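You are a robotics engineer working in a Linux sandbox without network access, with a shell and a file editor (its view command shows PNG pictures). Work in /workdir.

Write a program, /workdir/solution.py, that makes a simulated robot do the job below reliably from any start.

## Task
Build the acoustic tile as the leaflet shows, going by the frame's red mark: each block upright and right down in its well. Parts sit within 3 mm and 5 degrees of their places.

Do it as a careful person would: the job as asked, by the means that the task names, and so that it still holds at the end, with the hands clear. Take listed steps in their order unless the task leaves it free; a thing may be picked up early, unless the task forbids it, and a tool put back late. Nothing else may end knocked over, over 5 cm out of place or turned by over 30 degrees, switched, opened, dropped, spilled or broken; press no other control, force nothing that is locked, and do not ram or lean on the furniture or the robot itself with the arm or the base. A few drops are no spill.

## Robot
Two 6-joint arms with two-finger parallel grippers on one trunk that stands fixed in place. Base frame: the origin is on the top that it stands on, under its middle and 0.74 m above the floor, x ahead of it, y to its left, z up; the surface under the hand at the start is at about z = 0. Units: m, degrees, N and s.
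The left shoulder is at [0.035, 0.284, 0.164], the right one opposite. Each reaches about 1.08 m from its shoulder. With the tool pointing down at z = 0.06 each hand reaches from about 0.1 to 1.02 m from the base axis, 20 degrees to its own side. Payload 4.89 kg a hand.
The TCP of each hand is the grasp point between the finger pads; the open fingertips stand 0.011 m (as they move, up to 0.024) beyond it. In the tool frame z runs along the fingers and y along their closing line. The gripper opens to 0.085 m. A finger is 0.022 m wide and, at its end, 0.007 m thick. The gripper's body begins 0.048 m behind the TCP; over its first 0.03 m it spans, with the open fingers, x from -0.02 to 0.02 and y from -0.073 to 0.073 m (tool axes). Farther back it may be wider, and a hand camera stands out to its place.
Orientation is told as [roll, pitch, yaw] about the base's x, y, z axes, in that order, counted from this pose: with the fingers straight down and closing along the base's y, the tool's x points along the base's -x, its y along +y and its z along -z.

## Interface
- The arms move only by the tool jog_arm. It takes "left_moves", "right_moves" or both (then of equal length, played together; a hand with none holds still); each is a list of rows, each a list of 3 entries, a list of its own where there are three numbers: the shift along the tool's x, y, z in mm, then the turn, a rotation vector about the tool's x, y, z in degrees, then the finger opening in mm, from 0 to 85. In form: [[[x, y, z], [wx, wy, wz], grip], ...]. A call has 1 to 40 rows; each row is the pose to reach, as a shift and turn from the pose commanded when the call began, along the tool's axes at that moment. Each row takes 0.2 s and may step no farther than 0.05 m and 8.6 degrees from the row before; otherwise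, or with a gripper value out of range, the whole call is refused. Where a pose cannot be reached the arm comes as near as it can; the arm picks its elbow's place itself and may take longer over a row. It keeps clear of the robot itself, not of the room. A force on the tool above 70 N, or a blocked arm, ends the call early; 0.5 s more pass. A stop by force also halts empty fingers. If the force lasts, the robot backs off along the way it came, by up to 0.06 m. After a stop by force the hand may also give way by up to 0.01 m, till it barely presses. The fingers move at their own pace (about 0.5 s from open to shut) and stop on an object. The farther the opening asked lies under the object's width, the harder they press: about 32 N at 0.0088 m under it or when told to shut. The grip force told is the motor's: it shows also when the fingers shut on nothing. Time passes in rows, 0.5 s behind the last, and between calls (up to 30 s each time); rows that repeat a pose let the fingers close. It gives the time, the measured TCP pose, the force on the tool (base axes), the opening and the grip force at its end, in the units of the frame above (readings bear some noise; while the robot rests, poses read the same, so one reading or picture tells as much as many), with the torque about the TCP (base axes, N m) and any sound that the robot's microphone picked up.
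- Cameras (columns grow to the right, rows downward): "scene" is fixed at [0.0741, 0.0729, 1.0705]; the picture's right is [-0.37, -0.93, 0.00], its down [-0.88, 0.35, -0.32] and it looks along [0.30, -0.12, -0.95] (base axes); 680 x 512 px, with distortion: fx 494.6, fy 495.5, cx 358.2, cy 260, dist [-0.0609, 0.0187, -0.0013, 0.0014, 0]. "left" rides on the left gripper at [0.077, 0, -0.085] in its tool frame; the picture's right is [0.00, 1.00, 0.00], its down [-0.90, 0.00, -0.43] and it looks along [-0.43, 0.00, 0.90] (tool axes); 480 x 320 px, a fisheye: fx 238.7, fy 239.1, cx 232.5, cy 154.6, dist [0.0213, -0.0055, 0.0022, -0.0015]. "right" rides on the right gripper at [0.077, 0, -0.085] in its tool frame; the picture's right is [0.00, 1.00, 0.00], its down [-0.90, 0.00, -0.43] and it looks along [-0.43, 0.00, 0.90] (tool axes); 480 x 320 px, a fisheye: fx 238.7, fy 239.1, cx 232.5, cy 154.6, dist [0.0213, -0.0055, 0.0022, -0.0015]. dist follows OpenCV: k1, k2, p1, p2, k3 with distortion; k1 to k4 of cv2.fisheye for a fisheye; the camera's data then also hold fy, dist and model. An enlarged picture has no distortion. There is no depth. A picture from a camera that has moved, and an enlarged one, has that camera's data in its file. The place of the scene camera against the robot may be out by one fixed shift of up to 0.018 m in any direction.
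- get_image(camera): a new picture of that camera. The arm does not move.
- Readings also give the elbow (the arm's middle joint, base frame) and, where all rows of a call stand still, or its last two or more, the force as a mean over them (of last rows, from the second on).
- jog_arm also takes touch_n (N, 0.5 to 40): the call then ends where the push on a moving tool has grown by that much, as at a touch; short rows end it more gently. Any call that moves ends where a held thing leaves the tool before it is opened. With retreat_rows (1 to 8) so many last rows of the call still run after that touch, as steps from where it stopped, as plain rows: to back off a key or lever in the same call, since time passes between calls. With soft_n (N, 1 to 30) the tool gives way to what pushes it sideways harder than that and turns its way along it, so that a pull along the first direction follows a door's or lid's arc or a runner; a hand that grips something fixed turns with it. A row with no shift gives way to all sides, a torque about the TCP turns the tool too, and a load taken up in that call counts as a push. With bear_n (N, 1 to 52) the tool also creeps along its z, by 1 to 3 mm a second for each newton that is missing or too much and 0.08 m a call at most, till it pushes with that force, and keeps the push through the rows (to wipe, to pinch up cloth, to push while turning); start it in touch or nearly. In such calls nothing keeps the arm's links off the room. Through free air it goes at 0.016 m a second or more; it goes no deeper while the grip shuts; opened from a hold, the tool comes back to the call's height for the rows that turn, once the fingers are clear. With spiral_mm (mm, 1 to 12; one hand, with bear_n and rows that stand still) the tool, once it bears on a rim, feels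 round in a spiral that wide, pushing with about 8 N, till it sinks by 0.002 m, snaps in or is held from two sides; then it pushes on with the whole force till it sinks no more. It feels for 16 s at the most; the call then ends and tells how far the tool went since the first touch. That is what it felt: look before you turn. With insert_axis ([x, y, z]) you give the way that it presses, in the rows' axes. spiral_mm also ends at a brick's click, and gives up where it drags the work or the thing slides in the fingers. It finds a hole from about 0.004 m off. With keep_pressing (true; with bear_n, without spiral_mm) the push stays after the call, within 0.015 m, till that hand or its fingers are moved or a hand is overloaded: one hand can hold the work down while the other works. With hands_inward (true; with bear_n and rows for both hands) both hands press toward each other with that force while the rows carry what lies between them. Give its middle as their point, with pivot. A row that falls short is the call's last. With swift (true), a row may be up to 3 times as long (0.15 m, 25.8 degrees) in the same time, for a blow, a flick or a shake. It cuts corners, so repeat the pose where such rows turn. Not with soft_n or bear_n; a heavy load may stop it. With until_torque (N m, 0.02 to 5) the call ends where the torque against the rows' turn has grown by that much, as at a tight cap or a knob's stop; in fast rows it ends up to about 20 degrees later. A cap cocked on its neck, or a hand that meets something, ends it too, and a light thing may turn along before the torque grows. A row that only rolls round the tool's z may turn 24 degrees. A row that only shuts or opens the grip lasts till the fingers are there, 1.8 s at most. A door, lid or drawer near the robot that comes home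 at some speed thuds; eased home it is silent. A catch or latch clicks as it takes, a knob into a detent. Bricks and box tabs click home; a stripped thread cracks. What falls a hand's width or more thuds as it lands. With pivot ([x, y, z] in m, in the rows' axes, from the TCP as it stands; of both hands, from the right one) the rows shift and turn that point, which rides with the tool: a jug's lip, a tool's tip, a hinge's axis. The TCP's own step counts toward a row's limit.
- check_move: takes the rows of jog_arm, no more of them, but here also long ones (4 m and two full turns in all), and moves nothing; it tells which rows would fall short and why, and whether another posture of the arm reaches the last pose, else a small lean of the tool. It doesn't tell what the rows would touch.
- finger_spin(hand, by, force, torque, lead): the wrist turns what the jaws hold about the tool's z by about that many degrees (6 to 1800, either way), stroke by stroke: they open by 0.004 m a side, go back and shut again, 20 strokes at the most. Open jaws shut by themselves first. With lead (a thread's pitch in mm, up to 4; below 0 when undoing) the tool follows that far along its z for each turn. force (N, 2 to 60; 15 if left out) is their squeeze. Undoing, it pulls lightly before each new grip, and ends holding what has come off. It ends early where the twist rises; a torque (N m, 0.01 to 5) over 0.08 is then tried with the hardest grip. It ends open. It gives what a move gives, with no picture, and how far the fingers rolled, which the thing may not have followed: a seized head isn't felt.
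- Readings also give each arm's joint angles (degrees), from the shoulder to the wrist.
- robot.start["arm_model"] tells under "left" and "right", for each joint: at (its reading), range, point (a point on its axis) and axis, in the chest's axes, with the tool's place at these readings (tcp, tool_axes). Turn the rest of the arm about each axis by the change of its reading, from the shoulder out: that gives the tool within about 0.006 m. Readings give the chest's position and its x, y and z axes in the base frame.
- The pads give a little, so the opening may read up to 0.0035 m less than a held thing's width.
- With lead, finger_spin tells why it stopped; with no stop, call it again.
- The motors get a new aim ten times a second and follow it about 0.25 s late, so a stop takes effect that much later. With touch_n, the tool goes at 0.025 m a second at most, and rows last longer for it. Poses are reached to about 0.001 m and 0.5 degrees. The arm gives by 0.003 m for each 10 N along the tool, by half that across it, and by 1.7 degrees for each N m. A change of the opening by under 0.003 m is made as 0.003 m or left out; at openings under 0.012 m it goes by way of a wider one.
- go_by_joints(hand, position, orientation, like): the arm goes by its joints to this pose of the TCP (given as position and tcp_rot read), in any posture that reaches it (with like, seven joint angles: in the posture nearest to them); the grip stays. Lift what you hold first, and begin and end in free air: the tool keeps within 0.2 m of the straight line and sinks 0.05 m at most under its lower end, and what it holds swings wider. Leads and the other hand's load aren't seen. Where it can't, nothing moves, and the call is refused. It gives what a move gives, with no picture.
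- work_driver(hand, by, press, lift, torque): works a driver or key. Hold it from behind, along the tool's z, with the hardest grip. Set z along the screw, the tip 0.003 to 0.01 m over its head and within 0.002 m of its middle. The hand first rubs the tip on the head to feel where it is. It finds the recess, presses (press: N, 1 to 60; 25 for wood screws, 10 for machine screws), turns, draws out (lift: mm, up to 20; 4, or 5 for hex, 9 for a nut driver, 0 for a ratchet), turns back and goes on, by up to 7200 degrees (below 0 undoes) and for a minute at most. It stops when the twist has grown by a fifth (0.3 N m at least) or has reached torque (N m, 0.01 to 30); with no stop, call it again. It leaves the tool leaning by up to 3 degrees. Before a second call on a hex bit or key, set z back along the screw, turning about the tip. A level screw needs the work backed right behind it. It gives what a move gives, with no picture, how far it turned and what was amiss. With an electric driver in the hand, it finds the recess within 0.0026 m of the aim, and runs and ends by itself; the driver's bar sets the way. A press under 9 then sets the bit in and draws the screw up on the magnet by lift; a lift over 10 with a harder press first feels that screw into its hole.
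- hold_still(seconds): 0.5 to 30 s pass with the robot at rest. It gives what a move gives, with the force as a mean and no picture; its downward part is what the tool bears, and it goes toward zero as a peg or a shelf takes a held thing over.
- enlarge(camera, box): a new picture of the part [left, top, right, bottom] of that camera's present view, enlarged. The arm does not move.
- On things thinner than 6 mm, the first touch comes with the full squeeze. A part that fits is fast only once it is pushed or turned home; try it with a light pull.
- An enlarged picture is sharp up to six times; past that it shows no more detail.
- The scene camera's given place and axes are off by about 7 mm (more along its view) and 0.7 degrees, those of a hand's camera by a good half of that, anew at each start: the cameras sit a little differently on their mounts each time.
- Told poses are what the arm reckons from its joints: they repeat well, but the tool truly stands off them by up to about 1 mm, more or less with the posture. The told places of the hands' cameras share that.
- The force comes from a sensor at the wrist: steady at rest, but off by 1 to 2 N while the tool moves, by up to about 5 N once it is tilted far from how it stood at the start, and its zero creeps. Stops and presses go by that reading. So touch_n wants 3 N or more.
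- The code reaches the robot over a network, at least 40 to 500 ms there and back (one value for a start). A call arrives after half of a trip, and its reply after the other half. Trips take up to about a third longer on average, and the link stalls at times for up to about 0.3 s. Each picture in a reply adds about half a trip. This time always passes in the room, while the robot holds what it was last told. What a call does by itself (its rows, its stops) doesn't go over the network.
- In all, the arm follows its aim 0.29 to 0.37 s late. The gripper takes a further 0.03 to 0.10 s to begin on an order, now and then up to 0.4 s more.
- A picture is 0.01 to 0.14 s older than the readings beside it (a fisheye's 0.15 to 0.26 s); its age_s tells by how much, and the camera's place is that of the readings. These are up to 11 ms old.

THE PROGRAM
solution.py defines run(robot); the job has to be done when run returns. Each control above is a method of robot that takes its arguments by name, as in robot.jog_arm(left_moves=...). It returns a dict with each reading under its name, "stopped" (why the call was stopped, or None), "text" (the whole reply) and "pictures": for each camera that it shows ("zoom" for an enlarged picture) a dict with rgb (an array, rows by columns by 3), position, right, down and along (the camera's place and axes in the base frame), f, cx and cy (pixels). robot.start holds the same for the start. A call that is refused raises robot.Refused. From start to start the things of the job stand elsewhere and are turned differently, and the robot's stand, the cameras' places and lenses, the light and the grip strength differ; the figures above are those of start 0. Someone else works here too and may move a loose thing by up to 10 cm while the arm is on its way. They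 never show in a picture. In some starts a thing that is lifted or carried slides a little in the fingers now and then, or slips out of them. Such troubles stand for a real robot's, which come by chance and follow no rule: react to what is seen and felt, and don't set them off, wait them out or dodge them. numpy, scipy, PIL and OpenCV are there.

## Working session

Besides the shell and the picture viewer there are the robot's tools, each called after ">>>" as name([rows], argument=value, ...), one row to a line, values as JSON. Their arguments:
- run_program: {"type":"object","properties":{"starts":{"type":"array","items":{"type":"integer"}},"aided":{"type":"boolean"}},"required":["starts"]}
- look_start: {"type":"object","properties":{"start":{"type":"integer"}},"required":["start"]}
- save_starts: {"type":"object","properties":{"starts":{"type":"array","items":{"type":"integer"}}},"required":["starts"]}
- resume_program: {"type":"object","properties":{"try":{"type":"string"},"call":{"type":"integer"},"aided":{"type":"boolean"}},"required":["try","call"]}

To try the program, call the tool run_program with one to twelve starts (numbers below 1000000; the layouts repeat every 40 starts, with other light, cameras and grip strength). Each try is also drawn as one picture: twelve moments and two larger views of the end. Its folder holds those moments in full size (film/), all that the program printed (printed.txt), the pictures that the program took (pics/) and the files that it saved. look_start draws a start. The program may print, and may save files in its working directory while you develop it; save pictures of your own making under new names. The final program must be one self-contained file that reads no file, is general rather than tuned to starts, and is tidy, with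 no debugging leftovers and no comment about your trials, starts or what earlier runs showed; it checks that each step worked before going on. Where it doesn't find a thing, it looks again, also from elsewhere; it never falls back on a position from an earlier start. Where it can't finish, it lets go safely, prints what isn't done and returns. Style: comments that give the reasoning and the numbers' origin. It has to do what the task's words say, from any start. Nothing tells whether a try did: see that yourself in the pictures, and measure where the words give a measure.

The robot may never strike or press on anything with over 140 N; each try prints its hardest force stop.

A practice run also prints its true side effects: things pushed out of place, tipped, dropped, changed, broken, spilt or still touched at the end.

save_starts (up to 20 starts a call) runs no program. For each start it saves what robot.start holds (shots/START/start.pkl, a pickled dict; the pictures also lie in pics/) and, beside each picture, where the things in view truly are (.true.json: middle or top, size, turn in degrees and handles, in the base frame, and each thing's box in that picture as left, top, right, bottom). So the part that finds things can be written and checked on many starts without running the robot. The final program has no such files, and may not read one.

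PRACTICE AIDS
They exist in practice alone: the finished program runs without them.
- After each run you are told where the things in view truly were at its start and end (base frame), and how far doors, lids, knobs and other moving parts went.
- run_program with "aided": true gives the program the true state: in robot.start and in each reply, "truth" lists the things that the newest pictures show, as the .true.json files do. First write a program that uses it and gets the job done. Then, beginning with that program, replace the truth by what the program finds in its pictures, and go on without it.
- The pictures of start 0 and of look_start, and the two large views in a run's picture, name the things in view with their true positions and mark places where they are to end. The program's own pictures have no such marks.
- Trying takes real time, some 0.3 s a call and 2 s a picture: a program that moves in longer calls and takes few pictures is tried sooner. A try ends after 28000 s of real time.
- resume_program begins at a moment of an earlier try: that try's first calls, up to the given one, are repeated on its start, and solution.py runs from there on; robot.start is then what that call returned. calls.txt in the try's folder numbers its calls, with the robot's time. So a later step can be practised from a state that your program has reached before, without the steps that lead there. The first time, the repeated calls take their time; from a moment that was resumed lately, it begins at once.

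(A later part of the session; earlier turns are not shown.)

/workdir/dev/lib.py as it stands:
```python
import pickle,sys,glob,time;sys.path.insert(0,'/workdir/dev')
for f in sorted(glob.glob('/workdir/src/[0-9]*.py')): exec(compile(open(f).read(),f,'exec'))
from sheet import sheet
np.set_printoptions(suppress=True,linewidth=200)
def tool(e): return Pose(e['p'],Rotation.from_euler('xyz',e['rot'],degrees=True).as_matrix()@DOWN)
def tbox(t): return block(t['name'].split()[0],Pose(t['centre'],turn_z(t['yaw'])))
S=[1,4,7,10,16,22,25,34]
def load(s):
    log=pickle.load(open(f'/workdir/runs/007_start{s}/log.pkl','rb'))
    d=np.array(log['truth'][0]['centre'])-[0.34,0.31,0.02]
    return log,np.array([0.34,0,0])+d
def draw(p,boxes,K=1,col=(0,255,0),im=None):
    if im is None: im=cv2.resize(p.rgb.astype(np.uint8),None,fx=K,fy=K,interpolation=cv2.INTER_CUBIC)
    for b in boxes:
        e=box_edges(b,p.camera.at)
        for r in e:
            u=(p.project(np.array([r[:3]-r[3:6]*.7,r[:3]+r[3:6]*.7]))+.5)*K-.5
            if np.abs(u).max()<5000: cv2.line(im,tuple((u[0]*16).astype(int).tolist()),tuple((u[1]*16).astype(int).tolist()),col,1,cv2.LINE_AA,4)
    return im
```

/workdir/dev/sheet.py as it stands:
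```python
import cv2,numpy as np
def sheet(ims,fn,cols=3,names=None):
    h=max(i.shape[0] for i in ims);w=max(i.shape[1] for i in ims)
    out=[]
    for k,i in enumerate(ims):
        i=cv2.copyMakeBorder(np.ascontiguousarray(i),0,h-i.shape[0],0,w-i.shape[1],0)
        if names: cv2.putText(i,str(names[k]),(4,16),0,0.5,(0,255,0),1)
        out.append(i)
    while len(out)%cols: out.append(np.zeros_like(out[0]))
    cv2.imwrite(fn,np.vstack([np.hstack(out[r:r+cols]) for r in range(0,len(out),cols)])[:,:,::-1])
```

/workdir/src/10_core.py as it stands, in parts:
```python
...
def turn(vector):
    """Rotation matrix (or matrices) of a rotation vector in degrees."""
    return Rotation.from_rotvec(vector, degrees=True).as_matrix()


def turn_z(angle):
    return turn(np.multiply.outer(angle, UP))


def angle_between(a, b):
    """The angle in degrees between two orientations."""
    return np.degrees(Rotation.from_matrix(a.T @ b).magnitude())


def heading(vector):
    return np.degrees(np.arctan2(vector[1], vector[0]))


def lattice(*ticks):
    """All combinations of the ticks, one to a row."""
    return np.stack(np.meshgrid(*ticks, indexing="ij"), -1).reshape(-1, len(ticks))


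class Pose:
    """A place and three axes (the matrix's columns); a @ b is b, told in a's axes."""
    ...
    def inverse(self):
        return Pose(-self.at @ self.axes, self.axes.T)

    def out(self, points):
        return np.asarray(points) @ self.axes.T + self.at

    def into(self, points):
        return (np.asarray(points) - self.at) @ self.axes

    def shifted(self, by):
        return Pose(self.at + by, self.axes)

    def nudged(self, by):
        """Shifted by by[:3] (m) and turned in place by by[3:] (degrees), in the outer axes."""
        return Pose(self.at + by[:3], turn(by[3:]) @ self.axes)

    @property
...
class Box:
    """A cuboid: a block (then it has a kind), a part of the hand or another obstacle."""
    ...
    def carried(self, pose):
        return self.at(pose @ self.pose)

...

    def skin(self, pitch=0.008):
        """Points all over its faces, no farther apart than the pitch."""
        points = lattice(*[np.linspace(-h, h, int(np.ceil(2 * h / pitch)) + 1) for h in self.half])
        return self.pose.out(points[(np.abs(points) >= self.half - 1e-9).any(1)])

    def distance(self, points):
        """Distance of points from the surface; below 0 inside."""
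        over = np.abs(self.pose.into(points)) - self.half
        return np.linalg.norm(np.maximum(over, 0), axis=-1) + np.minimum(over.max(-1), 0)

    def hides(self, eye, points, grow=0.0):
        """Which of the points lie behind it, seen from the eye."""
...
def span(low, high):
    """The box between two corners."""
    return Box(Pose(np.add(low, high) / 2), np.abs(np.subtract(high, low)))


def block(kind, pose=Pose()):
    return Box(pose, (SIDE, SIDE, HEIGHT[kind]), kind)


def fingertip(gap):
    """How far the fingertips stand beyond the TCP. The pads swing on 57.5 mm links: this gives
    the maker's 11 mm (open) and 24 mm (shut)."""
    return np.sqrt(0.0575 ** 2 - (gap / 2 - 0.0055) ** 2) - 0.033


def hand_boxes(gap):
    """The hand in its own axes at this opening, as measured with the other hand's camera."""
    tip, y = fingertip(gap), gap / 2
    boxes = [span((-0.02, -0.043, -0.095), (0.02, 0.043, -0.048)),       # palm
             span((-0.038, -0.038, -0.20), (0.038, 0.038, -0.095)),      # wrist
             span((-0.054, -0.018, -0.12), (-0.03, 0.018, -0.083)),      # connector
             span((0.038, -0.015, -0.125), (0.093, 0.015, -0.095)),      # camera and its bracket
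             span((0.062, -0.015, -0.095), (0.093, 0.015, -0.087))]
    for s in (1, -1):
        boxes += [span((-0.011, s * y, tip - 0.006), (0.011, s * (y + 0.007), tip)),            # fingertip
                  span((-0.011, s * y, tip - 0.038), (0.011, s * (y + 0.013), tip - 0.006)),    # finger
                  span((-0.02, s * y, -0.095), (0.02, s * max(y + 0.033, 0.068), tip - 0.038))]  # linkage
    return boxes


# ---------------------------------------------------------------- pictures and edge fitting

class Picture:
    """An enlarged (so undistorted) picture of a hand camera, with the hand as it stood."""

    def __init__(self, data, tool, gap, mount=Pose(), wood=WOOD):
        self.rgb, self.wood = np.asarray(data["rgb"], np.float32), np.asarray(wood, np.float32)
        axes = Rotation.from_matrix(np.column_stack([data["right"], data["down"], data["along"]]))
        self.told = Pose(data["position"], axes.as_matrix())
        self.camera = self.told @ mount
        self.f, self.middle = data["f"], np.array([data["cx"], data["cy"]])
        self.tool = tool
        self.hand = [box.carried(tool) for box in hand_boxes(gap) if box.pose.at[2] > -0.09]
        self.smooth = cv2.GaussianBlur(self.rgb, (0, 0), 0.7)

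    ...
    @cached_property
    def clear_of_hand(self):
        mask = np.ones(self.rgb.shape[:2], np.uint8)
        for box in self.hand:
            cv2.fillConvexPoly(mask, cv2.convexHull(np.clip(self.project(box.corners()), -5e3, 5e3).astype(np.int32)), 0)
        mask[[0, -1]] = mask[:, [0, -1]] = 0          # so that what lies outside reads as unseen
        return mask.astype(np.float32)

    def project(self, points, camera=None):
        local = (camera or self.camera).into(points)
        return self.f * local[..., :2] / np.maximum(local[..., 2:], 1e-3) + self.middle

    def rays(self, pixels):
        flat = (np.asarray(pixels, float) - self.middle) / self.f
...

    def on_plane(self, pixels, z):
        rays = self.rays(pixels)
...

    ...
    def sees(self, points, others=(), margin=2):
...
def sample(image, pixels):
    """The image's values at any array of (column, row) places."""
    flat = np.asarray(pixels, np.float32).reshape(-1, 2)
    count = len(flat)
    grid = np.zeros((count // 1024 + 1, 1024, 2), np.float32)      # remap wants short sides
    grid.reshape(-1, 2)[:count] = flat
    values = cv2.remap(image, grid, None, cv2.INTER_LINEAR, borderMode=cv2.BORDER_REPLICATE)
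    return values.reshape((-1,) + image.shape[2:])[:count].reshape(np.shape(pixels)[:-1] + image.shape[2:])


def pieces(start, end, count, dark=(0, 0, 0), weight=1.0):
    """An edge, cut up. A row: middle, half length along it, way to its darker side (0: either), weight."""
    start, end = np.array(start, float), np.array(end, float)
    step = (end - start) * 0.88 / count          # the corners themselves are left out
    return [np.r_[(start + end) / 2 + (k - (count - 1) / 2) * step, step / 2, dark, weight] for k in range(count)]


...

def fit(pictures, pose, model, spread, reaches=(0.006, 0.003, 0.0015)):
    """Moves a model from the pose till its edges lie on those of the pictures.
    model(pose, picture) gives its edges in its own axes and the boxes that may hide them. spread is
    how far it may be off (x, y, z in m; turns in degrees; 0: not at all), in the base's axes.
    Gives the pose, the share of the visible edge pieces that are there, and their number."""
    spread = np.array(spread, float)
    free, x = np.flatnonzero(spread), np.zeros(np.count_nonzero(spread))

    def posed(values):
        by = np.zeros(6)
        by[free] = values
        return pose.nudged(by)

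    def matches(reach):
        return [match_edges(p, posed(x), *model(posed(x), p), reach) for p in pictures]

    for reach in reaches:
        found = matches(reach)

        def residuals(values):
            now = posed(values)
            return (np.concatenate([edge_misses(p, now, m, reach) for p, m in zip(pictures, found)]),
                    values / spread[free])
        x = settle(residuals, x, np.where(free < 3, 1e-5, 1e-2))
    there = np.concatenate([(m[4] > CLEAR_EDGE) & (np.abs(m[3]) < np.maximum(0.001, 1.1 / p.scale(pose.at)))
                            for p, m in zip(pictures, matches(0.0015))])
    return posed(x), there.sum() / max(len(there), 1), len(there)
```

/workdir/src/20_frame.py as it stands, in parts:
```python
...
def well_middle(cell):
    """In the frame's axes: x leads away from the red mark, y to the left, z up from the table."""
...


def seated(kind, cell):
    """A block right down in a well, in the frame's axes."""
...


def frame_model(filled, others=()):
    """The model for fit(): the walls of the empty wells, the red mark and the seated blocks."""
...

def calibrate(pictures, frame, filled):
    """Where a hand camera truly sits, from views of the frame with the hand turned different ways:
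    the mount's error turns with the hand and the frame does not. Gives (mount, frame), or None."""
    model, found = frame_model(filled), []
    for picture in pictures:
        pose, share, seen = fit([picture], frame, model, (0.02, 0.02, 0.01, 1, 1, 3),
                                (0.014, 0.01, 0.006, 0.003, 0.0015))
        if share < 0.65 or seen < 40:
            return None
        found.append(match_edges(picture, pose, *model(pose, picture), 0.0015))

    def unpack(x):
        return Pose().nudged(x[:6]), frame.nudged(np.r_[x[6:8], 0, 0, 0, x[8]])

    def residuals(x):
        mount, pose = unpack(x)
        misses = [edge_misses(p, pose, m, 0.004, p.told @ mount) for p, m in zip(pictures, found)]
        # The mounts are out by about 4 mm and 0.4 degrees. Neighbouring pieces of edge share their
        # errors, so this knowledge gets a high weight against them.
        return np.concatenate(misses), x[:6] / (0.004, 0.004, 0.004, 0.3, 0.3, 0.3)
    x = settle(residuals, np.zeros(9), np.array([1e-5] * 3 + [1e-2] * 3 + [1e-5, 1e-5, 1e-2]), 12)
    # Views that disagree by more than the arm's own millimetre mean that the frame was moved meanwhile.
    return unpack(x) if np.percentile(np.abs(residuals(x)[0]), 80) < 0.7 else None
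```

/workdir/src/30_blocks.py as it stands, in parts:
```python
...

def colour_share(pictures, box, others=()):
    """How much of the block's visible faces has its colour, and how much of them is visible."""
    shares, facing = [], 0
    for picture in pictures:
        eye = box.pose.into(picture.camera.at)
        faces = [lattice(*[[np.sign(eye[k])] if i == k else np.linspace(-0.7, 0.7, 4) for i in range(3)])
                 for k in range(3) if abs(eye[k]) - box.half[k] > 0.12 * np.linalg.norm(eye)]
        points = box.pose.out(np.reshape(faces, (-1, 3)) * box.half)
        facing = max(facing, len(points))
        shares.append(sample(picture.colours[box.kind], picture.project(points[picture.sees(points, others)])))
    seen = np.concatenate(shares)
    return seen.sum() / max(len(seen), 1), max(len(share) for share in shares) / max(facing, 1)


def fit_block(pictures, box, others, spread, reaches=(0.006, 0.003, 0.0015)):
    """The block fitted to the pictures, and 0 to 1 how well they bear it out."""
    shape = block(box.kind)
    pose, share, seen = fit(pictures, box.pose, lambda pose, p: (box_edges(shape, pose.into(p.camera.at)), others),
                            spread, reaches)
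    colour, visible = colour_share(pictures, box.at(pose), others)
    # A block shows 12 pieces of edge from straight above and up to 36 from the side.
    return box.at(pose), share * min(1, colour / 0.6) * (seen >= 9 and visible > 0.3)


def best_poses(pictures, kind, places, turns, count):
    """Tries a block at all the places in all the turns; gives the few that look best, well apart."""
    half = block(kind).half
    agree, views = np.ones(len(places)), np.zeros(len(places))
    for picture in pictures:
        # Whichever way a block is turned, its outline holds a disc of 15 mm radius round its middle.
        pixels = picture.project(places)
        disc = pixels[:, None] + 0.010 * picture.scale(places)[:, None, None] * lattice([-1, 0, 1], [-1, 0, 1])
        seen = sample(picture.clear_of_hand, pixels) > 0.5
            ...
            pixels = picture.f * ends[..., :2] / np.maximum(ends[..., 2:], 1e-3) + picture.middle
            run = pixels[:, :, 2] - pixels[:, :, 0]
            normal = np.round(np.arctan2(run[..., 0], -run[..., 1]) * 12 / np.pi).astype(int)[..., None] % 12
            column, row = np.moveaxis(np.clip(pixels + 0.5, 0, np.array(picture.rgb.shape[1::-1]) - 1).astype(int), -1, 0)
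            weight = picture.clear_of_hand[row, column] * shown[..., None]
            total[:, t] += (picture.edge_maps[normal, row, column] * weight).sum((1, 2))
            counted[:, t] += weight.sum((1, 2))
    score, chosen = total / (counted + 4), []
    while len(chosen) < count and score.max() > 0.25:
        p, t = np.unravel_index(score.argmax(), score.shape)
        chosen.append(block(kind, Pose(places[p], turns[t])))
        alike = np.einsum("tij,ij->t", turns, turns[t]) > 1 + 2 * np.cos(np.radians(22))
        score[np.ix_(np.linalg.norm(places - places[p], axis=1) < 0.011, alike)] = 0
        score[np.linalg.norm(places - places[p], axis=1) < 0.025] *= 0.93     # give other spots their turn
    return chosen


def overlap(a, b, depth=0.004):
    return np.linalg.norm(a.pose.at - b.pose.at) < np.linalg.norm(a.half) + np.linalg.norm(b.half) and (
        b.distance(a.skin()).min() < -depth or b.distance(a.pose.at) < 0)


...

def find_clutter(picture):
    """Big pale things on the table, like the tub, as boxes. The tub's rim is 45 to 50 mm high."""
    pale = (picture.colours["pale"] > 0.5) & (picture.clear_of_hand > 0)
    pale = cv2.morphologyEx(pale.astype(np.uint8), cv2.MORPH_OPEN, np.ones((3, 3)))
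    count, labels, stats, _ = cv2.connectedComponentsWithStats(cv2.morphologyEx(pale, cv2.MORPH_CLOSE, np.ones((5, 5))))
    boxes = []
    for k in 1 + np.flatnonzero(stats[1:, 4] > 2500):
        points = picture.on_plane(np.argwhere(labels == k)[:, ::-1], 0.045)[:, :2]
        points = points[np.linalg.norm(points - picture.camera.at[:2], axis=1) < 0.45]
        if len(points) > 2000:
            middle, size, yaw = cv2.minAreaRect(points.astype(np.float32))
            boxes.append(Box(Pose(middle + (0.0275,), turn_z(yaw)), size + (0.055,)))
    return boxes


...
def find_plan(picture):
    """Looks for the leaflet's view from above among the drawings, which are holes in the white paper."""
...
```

```bash
cd /workdir && cp -r src /tmp/src_v0 && cat > src/00_head.py <<'EOF'
"""Builds the acoustic tile: sixteen blocks go into the wells of a frame as the leaflet shows.

Everything is found with the hand cameras, by fitting the edges of known shapes to the pictures.
The pattern is read from the leaflet's view from above and laid on the frame by its red mark.
Each block is looked at before it is gripped, again in the hand together with the frame (so that
the camera's errors cancel), lowered by touch, and looked at once more in its well. A block that
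is not where it was is searched for, and stood up again if it has fallen over.

Units are metres, degrees and newtons, in the base frame unless told otherwise.
"""
import heapq
from functools import cached_property
from itertools import combinations, count, product

import cv2
import numpy as np
from scipy.spatial.transform import Rotation

UP = np.array([0.0, 0.0, 1.0])
DOWN = np.diag([-1.0, 1.0, -1.0])       # the tool's axes at roll = pitch = yaw = 0
CORNERS = np.array(list(product((-1.0, 1.0), repeat=3)))

# The kit, as measured in close pictures. The kinds stand in the order of the leaflet's steps.
SIDE = 0.040
HEIGHT = {"cream": 0.030, "orange": 0.050, "blue": 0.070, "brown": 0.090}
EASED = 0.0004                          # a block's rounded edges show this much inside its size
FRAME, PITCH, WELL = 0.202, 0.0445, 0.041
FLOOR, BEVEL, RIM = 0.016, 0.028, 0.030  # heights: a well's floor, the foot of its lead-in, the top
MARK = (-0.1015, -0.0935, 0.035)        # the red bar: from x, to x, half its length
CELLS = list(product(range(4), repeat=2))   # (row, column); row 0 lies along the mark
TRAY = 0.005                            # a tray's floor over the table
SHEET, LEAN = (0.420, 0.297), 30        # the leaflet is an A3 card that leans back
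PANEL = (0.010, 0.099, 0.132)           # its view from above: foot and top over the table, way to the card's middle

# Shades of each material, lit and in shadow: log(R/G) and log(G/B) against the frame's wood (which
# takes out the light's and the camera's cast), and log brightness against the picture's light parts.
PALETTE = {
    "cream": [(-0.09, -0.12, 0.15), (-0.08, -0.11, -0.15), (-0.045, -0.06, -0.65)],
    "orange": [(0.16, 0.0, 0.0), (0.30, 0.18, -0.3), (0.42, 0.20, -1.2)],
    "blue": [(-0.33, -0.47, -0.3), (-0.45, -0.57, -0.5), (-0.33, -0.49, -1.4)],
    "brown": [(0.08, -0.14, -0.65), (0.20, -0.08, -1.6), (0.10, -0.13, -2.1)],
    "pale": [(-0.14, -0.25, 0.2), (-0.13, -0.24, -0.15), (-0.7, -0.3, -0.7)],
    "other": [(0.01, 0.0, 0.0), (0.02, 0.02, -0.6), (0.12, 0.20, -1.2), (-0.18, -0.37, -0.4), (-0.15, -0.30, -0.7),
              (-0.16, -0.34, -1.1), (-0.06, -0.18, -2.2), (-0.06, -0.18, -1.2), (0.45, -0.25, -0.3)]}
WOOD = (180, 150, 110)                  # that wood in neutral light
CLEAR_EDGE = 0.05                       # contrast that stands out from the grain of wood and camera
SURE = 0.62                             # merit of a fit: real blocks reach 0.8, chance likenesses 0.5

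# Parts of a hand camera's picture to enlarge (left, top, right, bottom).
WIDE = [60, 0, 420, 200]                # the table before the fingers, about 0.5 m of it from 0.3 m up
AHEAD = [105, 0, 360, 200]              # the whole frame from 0.17 m up
NEAR = [90, 5, 375, 290]                # the fingers, what they hold and what stands round them

# The arms.
BASE = (0.06, 0.42, 0.135)              # an arm's first axis (x, |y|), and how far inside it the arm works
ROLL = 160                              # the last joint ends at 175 degrees
OPEN, SQUEEZE = 0.085, 0.011            # full grip comes 8.8 mm under the width; the pads give 2 mm more
TOUCH = 4                               # the force reads up to 2 N off while the tool moves
ROOM = 0.02                             # kept round hand and load on the way: rows cut corners, loads may slide
TIGHT = 0.0025                          # least room at a grip: a millimetre each for arm and camera, and a little


EOF
python3 - <<'EOF'
import re
p='/workdir/src/10_core.py';s=open(p).read()
s=s.replace('''    def nudged(self, by):
        """Shifted by by[:3] (m) and turned in place by by[3:] (degrees), in the outer axes."""
        return Pose(self.at + by[:3], turn(by[3:]) @ self.axes)
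''','''    def nudged(self, by, axes=np.eye(3)):
        """Shifted by by[:3] and turned in place by by[3:], along and about the given axes."""
        return Pose(self.at + axes @ by[:3], turn(axes @ by[3:]) @ self.axes)
''')
a=s.index('    def skin(self');b=s.index('    def distance(self')
s=s[:a]+'''    def grown(self, by):
        return Box(self.pose, 2 * (self.half + by), self.kind)

'''+s[b:]
s=s.replace('''def block(kind, pose=Pose()):''','''def clearance(moving, fixed, sweep=(0, 0, 0)):
    """The least room between two lists of boxes while the first shifts along the sweep; 0 if they meet.
    Where two boxes would meet is a solid spanned by seven edges, and each pair of these gives a face."""
    edges = np.empty((len(moving), len(fixed), 7, 3))
    edges[:, :, :3] = np.array([(box.pose.axes * box.half).T for box in moving])[:, None]
    edges[:, :, 3:6] = [(box.pose.axes * box.half).T for box in fixed]
    edges[:, :, 6] = np.divide(sweep, 2)
    apart = [box.pose.at for box in fixed] - np.array([box.pose.at for box in moving])[:, None] - edges[:, :, 6]
    first, second = np.triu_indices(7, 1)
    normals = np.cross(edges[:, :, first], edges[:, :, second])
    normals /= np.linalg.norm(normals, axis=-1, keepdims=True) + 1e-12
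    room = np.abs(normals @ apart[..., None])[..., 0] - np.abs(normals @ edges.swapaxes(2, 3)).sum(-1)
    return max(room.max(-1).min(), 0.0)


def block(kind, pose=Pose()):''')
a=s.index('def hand_boxes');b=s.index('# ---------------------------------------------------------------- pictures')
s=s[:a]+'''def hand_boxes(gap):
    """The hand in its own axes at this opening, as measured with the other hand's camera."""
    tip, y = fingertip(gap), gap / 2
    boxes = [span((-0.02, -y - 0.016, -0.095), (0.02, y + 0.016, tip - 0.037)),   # palm and inner links
             span((-0.038, -0.038, -0.20), (0.038, 0.038, -0.095)),               # wrist
             span((-0.054, -0.018, -0.12), (-0.03, 0.018, -0.083)),               # connector
             span((0.038, -0.015, -0.125), (0.093, 0.015, -0.095)),               # camera and its bracket
             span((0.062, -0.015, -0.095), (0.093, 0.015, -0.087))]
    for s in (1, -1):
        low, high = np.array([0, s * (y + 0.0245), tip - 0.049]), np.array([0, s * 0.061, tip - 0.096])
        slant = turn((np.degrees(np.arctan2((high - low)[1], (low - high)[2])), 0, 0))
        boxes += [span((-0.011, s * y, tip - 0.006), (0.011, s * (y + 0.007), tip)),              # fingertip
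                  span((-0.011, s * y, tip - 0.038), (0.011, s * (y + 0.013), tip - 0.006)),      # finger
                  Box(Pose((low + high) / 2, slant), (0.04, 0.012, 0.012 + np.linalg.norm(high - low)))]  # outer link
    return boxes


'''+s[b:]
s=s.replace('''    """An enlarged (so undistorted) picture of a hand camera, with the hand as it stood."""

    def __init__(self, data, tool, gap, mount=Pose(), wood=WOOD):''','''    """An enlarged (so undistorted) picture of a hand camera. What its screens cover (the hand as it
    stood, and the leaflet with its drawings of blocks) counts as unseen."""

    def __init__(self, data, tool, gap, mount=Pose(), wood=WOOD, screens=()):''')
s=s.replace('''        self.hand = [box.carried(tool) for box in hand_boxes(gap) if box.pose.at[2] > -0.09]''','''        self.screens = [box.carried(tool) for box in hand_boxes(gap) if box.pose.at[2] > -0.09] + list(screens)''')
s=s.replace('''    def clear_of_hand(self):
        mask = np.ones(self.rgb.shape[:2], np.uint8)
        for box in self.hand:
            cv2.fillConvexPoly(mask, cv2.convexHull(np.clip(self.project(box.corners()), -5e3, 5e3).astype(np.int32)), 0)
        mask[[0, -1]] = mask[:, [0, -1]] = 0          # so that what lies outside reads as unseen
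        return mask.astype(np.float32)
''','''    def unscreened(self):
        """1 for the pixels that show the scene, 0 for the others and for the border (so for all outside)."""
        rows, columns = self.rgb.shape[:2]
        far = self.camera.at + 2 * self.rays(lattice(np.arange(0, rows, 3), np.arange(0, columns, 3))[:, ::-1] + 1)
        hidden = np.any([box.hides(self.camera.at, far, 0.001) for box in self.screens], 0)
        mask = cv2.resize(np.float32(~hidden).reshape((rows + 2) // 3, -1), (columns, rows))
        mask[[0, -1]] = mask[:, [0, -1]] = 0
        return mask
''')
s=s.replace("        for box in self.hand:\n            seen","        for box in self.screens:\n            seen")
s=s.replace('''def fit(pictures, pose, model, spread, reaches=(0.006, 0.003, 0.0015)):''','''def fit(pictures, pose, model, spread, reaches=(0.006, 0.003, 0.0015), axes=np.eye(3)):''')
s=s.replace("how far it may be off (x, y, z in m; turns in degrees; 0: not at all), in the base's axes.","how far it may be off along and about the axes (0: not at all).")
s=s.replace("        return pose.nudged(by)\n","        return pose.nudged(by, axes)\n")
s=s.replace("def pieces(start, end, count,","def pieces(start, end, number,").replace("* 0.88 / count ","* 0.88 / number").replace("(k - (count - 1) / 2) * step, step / 2, dark, weight] for k in range(count)]","(k - (number - 1) / 2) * step, step / 2, dark, weight] for k in range(number)]")
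s=s.replace('''    count = len(flat)
    grid = np.zeros((count // 1024 + 1, 1024, 2), np.float32)      # remap wants short sides
    grid.reshape(-1, 2)[:count] = flat''','''    grid = np.zeros((len(flat) // 1024 + 1, 1024, 2), np.float32)      # remap wants short sides
    grid.reshape(-1, 2)[:len(flat)] = flat''').replace("image.shape[2:])[:count].reshape","image.shape[2:])[:len(flat)].reshape")
open(p,'w').write(s.rstrip('\n')+'\n\n\n')

p='/workdir/src/20_frame.py';s=open(p).read()
s=s.replace("        count, labels, stats, _ = cv2","        _, labels, stats, _ = cv2")
s=s.replace('''def calibrate(''','''def wood_colour(picture, frame):
    """The frame's wood as this camera shows it, from the two sides of the rim that flank the mark."""
    rim = frame.out(lattice(np.linspace(-0.09, 0.09, 40), np.array([-1, 1]) * (FRAME / 2 - 0.007), [RIM]))
    return np.median(sample(picture.smooth, picture.project(rim[picture.sees(rim)])), 0)


def calibrate(''')
open(p,'w').write(s.rstrip('\n')+'\n\n\n')

p='/workdir/src/30_blocks.py';s=open(p).read()
s=s.replace('clear_of_hand','unscreened')
s=s.replace('''def fit_block(pictures, box, others, spread, reaches=(0.006, 0.003, 0.0015)):''','''def fit_block(pictures, box, others, spread, reaches=(0.006, 0.003, 0.0015), axes=np.eye(3)):''').replace("                            spread, reaches)\n","                            spread, reaches, axes)\n")
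s=s.replace("def best_poses(pictures, kind, places, turns, count):","def best_poses(pictures, kind, places, turns, number):").replace("while len(chosen) < count and","while len(chosen) < number and")
a=s.index('def overlap');b=s.index('def find_clutter')
s=s[:a]+'''def overlap(a, b):
    """Whether two blocks would stand in each other by more than two fits may be off."""
    return clearance([a.grown(-0.004)], [b]) < 1e-6


def confirm(pictures, guesses, known, spread):
    """Those of the guessed blocks that the pictures bear out, fitted."""
    fitted, found = [fit_block(pictures, guess, known, spread) for guess in guesses], []
    # Blocks may hide each other, so those that look half right are judged again behind the surer ones.
    for box, merit in sorted(fitted, key=lambda pair: -pair[1]):
        if merit > 0.35 and not any(overlap(box, other) for other in found + known):
            box, merit = fit_block(pictures, box, found + known, spread, (0.003, 0.0015))
            if merit > SURE and box.corners()[:, 2].min() > -0.006:
                found.append(box)
    return found


def find_blocks(pictures, kinds, middle, radius, known, solids=(), way="upright"):
    """Blocks within the radius that the known ones don't account for. They are looked for "upright" or
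    "lying" on the table or a tray, or "anyhow" (fallen on something: that takes two views or more)."""
    ticks, guesses = np.arange(-radius, radius, 0.004), []
    ground = np.c_[lattice(ticks, ticks) + middle[:2], np.zeros(len(ticks) ** 2)]
    for kind in kinds:
        if way == "upright":
            places, turns = ground + (HEIGHT[kind] + TRAY) / 2 * UP, turn_z(np.arange(0, 90, 10))
        elif way == "lying":
            places, turns = ground + (SIDE + TRAY) / 2 * UP, turn_z(np.arange(0, 180, 10)) @ turn((0, 90, 0))
        else:
            places = np.concatenate([ground + z * UP for z in np.arange(0.02, 0.13, 0.005)])
            turns = np.array([turn(tilt * turn_z(toward)[:, 0]) @ turn_z(spin) for tilt in range(0, 91, 15)
                              for toward in np.linspace(0, 360, 1 + int(24 * np.sin(np.radians(tilt))), False)
                              for spin in toward + np.arange(0, 90, 15)])
        for box in known + list(solids):
            near = np.abs(places - box.pose.at).max(1) < np.linalg.norm(box.half) + 0.012
            near[near] = box.distance(places[near]) < (0.012 if box.kind else -0.002)
            places = places[~near]
        guesses += best_poses(pictures, kind, places, turns, 24)
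    return confirm(pictures, guesses, known, ANYHOW if way == "anyhow" else LEVEL)


def find_held(picture, box):
    """The block in the hand, or None. The pads keep it centred and square; along them it may have slid
    or swung."""
    tool = picture.tool
    spread = (0.004, 0.002, 0.004, 0.5, 3, 0.5)
    best = fit_block([picture], box, [], spread, axes=tool.axes)
    if best[1] < 0.85:
        ticks = np.arange(-0.024, 0.025, 0.003)
        places = box.pose.at + lattice(ticks, [0], ticks) @ tool.axes.T
        turns = turn(np.outer(np.arange(-45, 46, 5), tool.axes[:, 1])) @ box.pose.axes
        best = max([best] + [fit_block([picture], guess, [], spread, axes=tool.axes)
                             for guess in best_poses([picture], box.kind, places, turns, 8)], key=lambda pair: pair[1])
    return best[0] if best[1] > SURE else None


'''+s[b:]
s=s.replace("    count, labels, stats, _ = cv2.connectedComponentsWithStats(cv2.morph","    _, labels, stats, _ = cv2.connectedComponentsWithStats(cv2.morph")
s=s.replace('''def colour_share(''','''# How far a fit may move a block (x, y, z, then turns): one that rests level, and one that may not.
LEVEL, ANYHOW = (0.01, 0.01, 0.002, 0, 0, 10), (0.01, 0.01, 0.01, 15, 15, 15)


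def colour_share(''',1)
s=s.rstrip('\n')+'''


def leaflet_card(picture, corners):
    """The leaflet as a box, from where the corners of its view from above are seen."""
    corners = corners[np.argsort(picture.rays(corners)[:, 2] / np.linalg.norm(picture.rays(corners), axis=1))]
    edges = np.array([picture.on_plane(corners[:2], PANEL[0]), picture.on_plane(corners[2:], PANEL[1])])
    middle, runs = edges.mean((0, 1)), edges[:, 1] - edges[:, 0]
    leftward = (runs * np.sign(np.cross(middle - picture.camera.at, runs)[:, 2:])).sum(0)
    panel = Pose(middle, turn_z(heading(leftward) - 90) @ turn((0, LEAN, 0)))
    up_the_card = SHEET[1] / 2 - middle[2] / np.cos(np.radians(LEAN))
    # 15 mm more all round: the panel is small, so it tells the card's turn to some 3 degrees only.
    return Box(panel @ Pose((0, PANEL[2], up_the_card)), (0,) + SHEET).grown(0.015)


'''
open(p,'w').write(s)
EOF
cat > src/40_hand.py <<'EOF'
# ---------------------------------------------------------------- an arm

class Hand:
    """One arm. Each move aims from the pose last read, so errors don't add up."""

    def __init__(self, robot, side):
        self.robot, self.side, self.sign = robot, side, 1 if side == "left" else -1
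        self.mount, self.wood = Pose(), WOOD        # its camera's error and cast
        self.opening, self.held, self.parked = OPEN, None, False     # held: a block in the tool's axes
        self.read(robot.start)

    def read(self, reply):
        turned = Rotation.from_euler("xyz", reply[self.side + "_tcp_rot"], degrees=True).as_matrix()
        self.tool = Pose(reply[self.side + "_position"], turned @ DOWN)
        self.gap = reply[self.side + "_finger_gap"]

    def attitude(self, pose):
        """The tool's lean (a rotation vector), its yaw, and its roll: that yaw against the arm's heading.
        The yaw is unwrapped so that going straight from one to another never passes the wrist's stop."""
        axis = np.cross(-UP, pose.axes[:, 2])
        lean = axis / (np.linalg.norm(axis) + 1e-12) * pose.tilt
        wrist = pose.out((0, 0, -0.245))[:2] - (BASE[0], self.sign * BASE[1])
        ahead = heading(wrist) + self.sign * np.degrees(np.arcsin(min(1, BASE[2] / np.linalg.norm(wrist))))
        roll = (heading((turn(-lean) @ pose.axes @ DOWN)[:, 0]) - ahead + 180) % 360 - 180
        return lean, ahead + roll, roll

    def line(self, start, goal, step=0.04):
        """Poses for the rows from one pose to another, with half a step to start and to stop."""
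        a, b = (np.r_[pose.at, lean, yaw] for pose in (start, goal) for lean, yaw, _ in [self.attitude(pose)])
        change = b - a
        rows = int(max(np.linalg.norm(change[:3]) / step, (np.linalg.norm(change[3:6]) + abs(change[6])) / 8)) + 1
        shares = np.r_[np.arange(0.5, rows), rows] / rows if rows > 1 else [1]
        return [Pose(x[:3], turn(x[3:6]) @ turn_z(x[6]) @ DOWN) for x in a + np.outer(shares, change)]

    def rows(self, path):
        steps = [self.tool.inverse() @ pose for pose in path]
        return {self.side + "_moves": [[(step.at * 1000).tolist(),
                                        Rotation.from_matrix(step.axes).as_rotvec(degrees=True).tolist(),
                                        float(self.opening * 1000)] for step in steps]}

    def can_follow(self, path):
        reply = self.robot.check_move(**self.rows(path[::-(len(path) // 24 + 1)][::-1]))
        return "would fall short" not in reply["text"]

    def follow(self, path, opening=None, **options):
        """Goes along the path; False if the arm was stopped or didn't get there."""
        self.opening, self.parked = self.opening if opening is None else opening, False
        while path:
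            # A call takes 40 rows, and a row's rotation vector tells half a turn at most.
            number = next((k for k, pose in enumerate(path[:40]) if angle_between(self.tool.axes, pose.axes) > 165), 40)
            part, path = path[:number], path[number:]
            reply = self.robot.jog_arm(**self.rows(part), **options)
            self.read(reply)
            if reply["stopped"] or np.linalg.norm(self.tool.at - part[-1].at) > 0.005:
                return False
        return True

    def move(self, goal, step=0.04, **options):
        return self.follow(self.line(self.tool, goal, step), **options)

    def set_fingers(self, opening):
        """Three rows: the fingers may start 0.5 s late and need 0.2 s."""
        self.follow([self.tool] * 3, opening)

    def holds(self):
        """The fingers stand off the opening asked only while something is between them."""
        return self.gap > self.opening + SQUEEZE / 2 - 0.002

    def bodies(self):
        """The hand and its load, in the tool's axes. The fingers may still be on their way."""
        if self.held:
            return hand_boxes(self.gap) + [self.held]
        return hand_boxes(self.gap) + hand_boxes(self.opening) * (abs(self.gap - self.opening) > 0.003)


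# ---------------------------------------------------------------- grips

# The eight ways that a block fits a well: four sides to the front, either end up.
WAYS_UP = [turn_z(yaw) @ turn((flip, 0, 0)) for yaw in (0, 90, 180, 270) for flip in (0, 180)]


def carry(boxes, pose):
    return [box.carried(pose) for box in boxes]


class Grip:
    """A way for a hand to take a block. Its cost counts in units of about 15 degrees of lean."""

    def __init__(self, hand, box, pose, width, depth):
        self.hand, self.box, self.pose, self.width = hand, box, pose, width
        self.opening = self.drop = None             # settled as the planning goes on
        self.cost = pose.tilt / 15 + 0.024 / depth + abs(hand.attitude(pose)[2]) / 180

    @property
    def held(self):
        return self.box.carried(self.pose.inverse())


def grips(hand, box):
    """Grips across two opposite faces, upright or leaning about the closing line, as deep as the
    pads (37 mm) go with some to spare, or less."""
    ends = box.pose.out(np.outer((-1, 0, 1), UP) * (box.half[2] - 0.015))
    for across, width in zip(box.pose.axes.T, 2 * box.half):
        if abs(across[2]) > 0.6 or width > 0.06:
            continue
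        down = (across * across[2] - UP) / np.sqrt(1 - across[2] ** 2)
        for along in turn(np.outer((0, 15, -15, 30, -30, 45, -45, 60, -60), across)) @ down:
            # The fingers aim at the middle or near an end, and the depth counts from where that line enters.
            entries, slope = [], along @ box.pose.axes
            for aim in ends[ends[:, 2] > box.pose.at[2] - 0.008]:
                entry = aim - along * np.min((box.half + np.sign(slope) * box.pose.into(aim)) / (np.abs(slope) + 1e-9))
                if all(np.linalg.norm(entry - other) > 0.008 for other in entries):
                    entries.append(entry)
            for entry, depth, y in product(entries, (0.028, 0.022, 0.0165, 0.013, 0.010), (across, -across)):
                pose = Pose(entry + (depth - fingertip(width)) * along, np.column_stack([np.cross(y, along), y, along]))
                if abs(hand.attitude(pose)[2]) < ROLL:
                    yield Grip(hand, box, pose, width, depth)


EOF
cat > src/50_job.py <<'EOF'
# ---------------------------------------------------------------- the job

class GiveUp(Exception):
    pass


class Bench:
    """What is known of the table, and the looking that keeps it up to date."""

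    def __init__(self, robot):
        self.robot, self.hands = robot, [Hand(robot, "left"), Hand(robot, "right")]
        self.frame, self.leaflet, self.pattern = None, [], {}
        self.filled, self.loose = {}, []            # kinds by well, and all other blocks
        self.last_seen = None                       # where a block went missing
        # The table with the trays' floors, the arms' feet and the pole of the scene camera.
        self.table = span((-1, -1, -0.1), (1.5, 1, TRAY))
        self.fixtures = [Box(Pose((BASE[0], y, 0)), (0.18, 0.18, 0.3)) for y in (-BASE[1], BASE[1])]
        self.fixtures.append(Box(Pose((0.05, 0, 0)), (0.09, 0.09, 1.0)))

    def frame_box(self):
        return Box(self.frame @ Pose(RIM / 2 * UP), (FRAME, FRAME, RIM))

    def blocks(self, but=None):
        inside = [seated(kind, cell).carried(self.frame) for cell, kind in self.filled.items()]
        return inside + [box for box in self.loose if box is not but]

    def obstacles(self, but=None):
        return [self.table] + self.fixtures + self.leaflet + self.blocks(but) + ([self.frame_box()] if self.frame else [])

    def missing(self):
        known = [box.kind for box in self.blocks()] + [hand.held.kind for hand in self.hands if hand.held]
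        return [kind for kind in HEIGHT if known.count(kind) < list(self.pattern.values()).count(kind)]

    # ---- getting about

    def route(self, hand, start, goal, bodies):
        """Up, across and down, as low as leaves room: a load that slips should not fall far."""
        obstacles = self.obstacles()
        for height in np.r_[np.arange(max(start.at[2], goal.at[2]), 0.34, 0.01), max(0.34, goal.at[2])]:
            a, b = (pose.shifted((height - pose.at[2]) * UP) for pose in (start, goal))
            across = hand.line(a, b)
            if all(clearance(carry(bodies, p), obstacles, q.at - p.at) > 0.9 * ROOM for p, q in zip([a] + across, across)):
                break
        return hand.line(start, a) * (height > start.at[2]) + across + hand.line(b, goal) * (height > goal.at[2])

    def backed_off(self, pose, way, bodies):
        """The nearest pose that way from which hand and load have room to travel."""
        obstacles = self.obstacles()
        for distance in np.arange(0.01, 0.2, 0.005):
            if clearance(carry(bodies, pose.shifted(distance * way)), obstacles, 0.2 * UP) > ROOM:
                break
        return pose.shifted(distance * way)

    def park(self, hand):
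        """High over its own side, out of the other arm's way."""
        if not hand.parked:
            path = self.route(hand, hand.tool, Pose((0.38, hand.sign * 0.36, 0.30), DOWN), hand.bodies())
            hand.parked = hand.follow(path + path[-1:])

    def take_turn(self, hand):
        self.park(self.hands[self.hands[0] is hand])

    def travel(self, hand, goal, check=False):
        """A last row that stands still lets the arm settle for a picture."""
        self.take_turn(hand)
        path = self.route(hand, hand.tool, goal, hand.bodies())
        return (not check or hand.can_follow(path)) and hand.follow(path + [goal])

    # ---- looking

    def look(self, hand, part):
        data = self.robot.enlarge(camera=hand.side, box=part)["pictures"]["zoom"]
        return Picture(data, hand.tool, hand.gap, hand.mount, hand.wood, self.leaflet)

    def view(self, hand, at, yaw=0, pitch=0, part=WIDE):
        """A picture from this place of the TCP, or from higher up if something is in the way; or None."""
        pose = self.backed_off(Pose(at - 0.01 * UP, turn_z(yaw) @ turn((0, pitch, 0)) @ DOWN), UP, hand.bodies())
        if not hand.held:
            hand.opening = OPEN
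        if abs(hand.attitude(pose)[2]) < ROLL and self.travel(hand, pose, check=True):
            return self.look(hand, part)
        return None

    def find_frame(self, hand):
        """Looks for the frame, first where it was last or before the robot, then round about."""
        middle = self.frame.at if self.frame else np.array([0.34, 0.02, 0])
        for shift, yaw in product([(0, 0), (-0.08, 0), (0, 0.15), (0, -0.15), (0.12, 0)], (0, 60, -60)):
            picture = self.view(hand, middle + (shift + (0.30,)), yaw)
            if picture:
                load = carry([hand.held], hand.tool) if hand.held else []
                frame = find_frame(picture, self.filled, self.loose + load)
                if frame:
                    self.frame = frame
                    return picture
        raise GiveUp("the frame was not found")

    def read_leaflet(self, hand):
        """The camera looks 25 degrees ahead of the fingers; 40 more face the leaning card."""
        for (x, y, z), yaw in product([(0.06, 0, 0.32), (0.08, -0.12, 0.28), (0, 0.12, 0.32), (-0.05, 0, 0.36)], (0, -30, 30)):
            picture = self.view(hand, self.frame.at + (x, y, z), yaw, -40, [40, 0, 440, 240])
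            plan = picture and find_plan(picture)
            if plan:
                self.pattern, self.leaflet = plan[0], [leaflet_card(picture, plan[1])]
                return
        raise GiveUp("the leaflet could not be read")

    def calibrate(self, hand):
        """Three views of the frame, a quarter turn apart, give this camera's true place and its cast."""
        for _ in range(3):
            pictures = [self.view(hand, self.frame.at + turn_z(yaw) @ (0.015, 0, 0.17), yaw, part=AHEAD)
                        for yaw in hand.sign * np.array([-90, 0, 90])]
            pictures = [picture for picture in pictures if picture]
            found = len(pictures) > 1 and calibrate(pictures, self.frame, self.filled)
            if found:
                hand.mount, self.frame = found
                hand.wood = np.median([wood_colour(picture, self.frame) for picture in pictures], 0)
                return
            self.find_frame(hand)
        raise GiveUp(f"the {hand.side} camera's views of the frame don't agree")

    def survey(self):
        """Finds the frame, reads the leaflet, and has each hand look over its own side."""
        for hand in self.hands:
            # The hands start near the leaflet's top (0.26 m), which hasn't been seen yet.
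            hand.move(hand.tool.shifted(max(0.34 - hand.tool.at[2], 0) * UP))
        left = self.hands[0]
        left.wood = wood_colour(self.find_frame(left), self.frame)
        self.read_leaflet(left)
        for hand in self.hands:
            self.calibrate(hand)
            picture = self.view(hand, np.array([max(self.frame.at[0], 0.32), self.frame.at[1] + hand.sign * 0.3, 0.3]))
            if picture:
                self.note(find_blocks([picture], HEIGHT, hand.tool.at, 0.25, self.blocks(), [self.frame_box()]))
                self.fixtures += [box for box in find_clutter(picture) if box.distance(self.frame.at) > FRAME / 2
                                  and not any(overlap(other, box) for other in self.loose)]

    def well_of(self, box):
        """The well in which this block sits as the task wants it (3 mm, 5 degrees), or None."""
        inside = self.frame.inverse() @ box.pose
        for cell in CELLS:
            seat = seated(box.kind, cell).pose
            if self.pattern[cell] == box.kind and np.linalg.norm(inside.at - seat.at) < 0.003 and min(
                    angle_between(inside.axes, way) for way in WAYS_UP) < 5:
                return cell
        return None

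    def note(self, boxes):
        for box in boxes:
            cell = self.well_of(box)
            if cell:
                self.filled[cell] = box.kind
            else:
                self.loose.append(box)

    def review(self, pictures):
        """Fits the loose blocks near the hand anew, and forgets those that should show but don't."""
        tool = pictures[-1].tool
        for box in sorted(self.loose, key=lambda box: -box.corners()[:, 2].max()):
            others = self.blocks(but=box)
            colour, visible = colour_share(pictures, box, others)
            gone = visible > 0.6 and colour < 0.2
            if visible > 0.45 and np.linalg.norm((box.pose.at - tool.at)[:2]) < 0.12:
                level = min(box.pose.tilt, 90 - box.pose.tilt) < 0.01
                fitted, merit = fit_block(pictures, box, others, LEVEL if level else (0.004,) * 3 + (4,) * 3)
                if merit > SURE:
                    box.pose = fitted.pose
                gone = merit <= SURE and (gone or visible > 0.8)
            if gone:
                self.lose(box)

    def lose(self, box):
        self.loose = [other for other in self.loose if other is not box]
        self.last_seen = box.pose.at

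    def discover(self, pictures, spot):
        """Adds the missing blocks that the pictures show round the spot, trying the likelier ways first."""
        wells = [seated(kind, cell).carried(self.frame) for kind in self.missing() for cell in CELLS if cell not in self.filled]
        wells = [box for box in wells if colour_share(pictures, box, self.blocks())[0] > 0.5]
        self.note(confirm(pictures, wells, self.blocks(), (0.002, 0.002, 0.004, 0, 0, 2)))
        for way in ("upright", "lying", "anyhow")[:len(pictures) + 1]:
            self.note(find_blocks(pictures, self.missing(), spot, 0.16, self.blocks(), [self.frame_box()], way))

    def search(self):
        """Looks for missing blocks: from three sides where one was last seen, then farther and farther off."""
        start = self.frame.at if self.last_seen is None else self.last_seen * (1, 1, 0)
        spots = sorted(lattice((0.24, 0.46), np.arange(-0.6, 0.61, 0.2), [0.0]), key=lambda at: np.linalg.norm(at - start))
        for spot in [start] + spots:
            hand = min(self.hands, key=lambda hand: 0.1 * hand.parked - hand.sign * spot[1])
            # Near its own foot an arm can't point down, so it looks from farther out.
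            at = np.array([max(spot[0], 0.3 if abs(spot[1]) > 0.25 else 0.2), spot[1], 0.21])
            pictures = []
            for yaw in (0, -90 * hand.sign, 90 * hand.sign):
                picture = self.view(hand, at, yaw)
                if picture:
                    pictures.append(picture)
                    self.review(pictures)
                    self.discover(pictures, spot)
                    if not self.missing():
                        return


class Builder(Bench):
    """Plans and makes the moves."""

    def __init__(self, robot):
        super().__init__(robot)
        self.spare_places = []

    def due(self):
        """The kind that the leaflet's present step is about; None when all wells are filled."""
        return next((kind for kind in HEIGHT for cell in CELLS if self.pattern[cell] == kind and cell not in self.filled), None)

    # ---- planning

    def drops(self, hand, held, width, start, box=None, aside=False):
        """Ways to put a held block down, as (cost, the tool's pose, the well or None), cheapest first.
        Standing it on a spare place costs a second grip. box is the block while it isn't taken yet."""
        targets = [(8, Pose(at + HEIGHT[held.kind] / 2 * UP, self.frame.axes), None) for at in self.spare_places]
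        if held.kind == self.due() and not aside:
            targets += [(0, seated(held.kind, cell).carried(self.frame).pose, cell) for cell in CELLS
                        if self.pattern[cell] == held.kind and cell not in self.filled]
        options, yaw = [], hand.attitude(start)[1]
        for (cost, target, cell), way in product(targets, WAYS_UP):
            pose = target @ Pose(axes=way) @ held.pose.inverse()
            if pose.axes[2, 2] < -0.45 and hand.sign * pose.at[1] > -0.22:
                _, turned, roll = hand.attitude(pose)
                if abs(roll) < ROLL:
                    cost += pose.tilt / 15 + abs(turned - yaw) / 180 + 2 * np.linalg.norm(pose.at - start.at)
                    options.append((cost, pose, cell))
        obstacles, loose = self.obstacles(but=box), [other for other in self.loose if other is not box]
        shut, released = hand_boxes(width), hand_boxes(width + 0.012)
        # Once the block is in the hand it may do to let go a little above the floor.
        spare = 0.0 if box else TIGHT
        for cost, pose, cell in sorted(options, key=lambda option: option[0]):
            load, raised = [held.carried(pose)], pose.shifted(spare * UP)
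            if cell:
                free = not loose or clearance(load, loose, 0.15 * UP) > TIGHT
            else:       # room for the fingers of the next grip, too
                free = clearance(load, obstacles[1:], 0.15 * UP) > 0.018
            if free and min(clearance(carry(shut, raised), obstacles, 0.15 * UP),
                            clearance(carry(released, raised), obstacles, -0.1 * pose.axes[:, 2])) > TIGHT:
                yield cost, pose, cell

    def fit_fingers(self, grip):
        """Picks the opening that leaves most room to the block and its neighbours; False if too little."""
        others, way = self.obstacles(but=grip.box), -0.12 * grip.pose.axes[:, 2]
        if clearance(carry(hand_boxes(grip.width), grip.pose), others, 0.15 * UP) < TIGHT:
            return False
        room, grip.opening = max((min(0.007, clearance(carry(hand_boxes(gap), grip.pose), others + [grip.box], way)), gap)
                                 for gap in grip.width + np.array([0.016, 0.012, 0.009]))
        grip.cost += 300 * (0.007 - room)
        return room > TIGHT

    def hover(self, grip):
        return self.backed_off(grip.pose, -grip.pose.axes[:, 2], hand_boxes(grip.opening))

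    def in_reach(self, grip):
        hand, hover, bodies = grip.hand, self.hover(grip), hand_boxes(grip.width) + [grip.held]
        self.take_turn(hand)
        lifted, over = (pose.shifted(0.08 * UP) for pose in (grip.pose, grip.drop))
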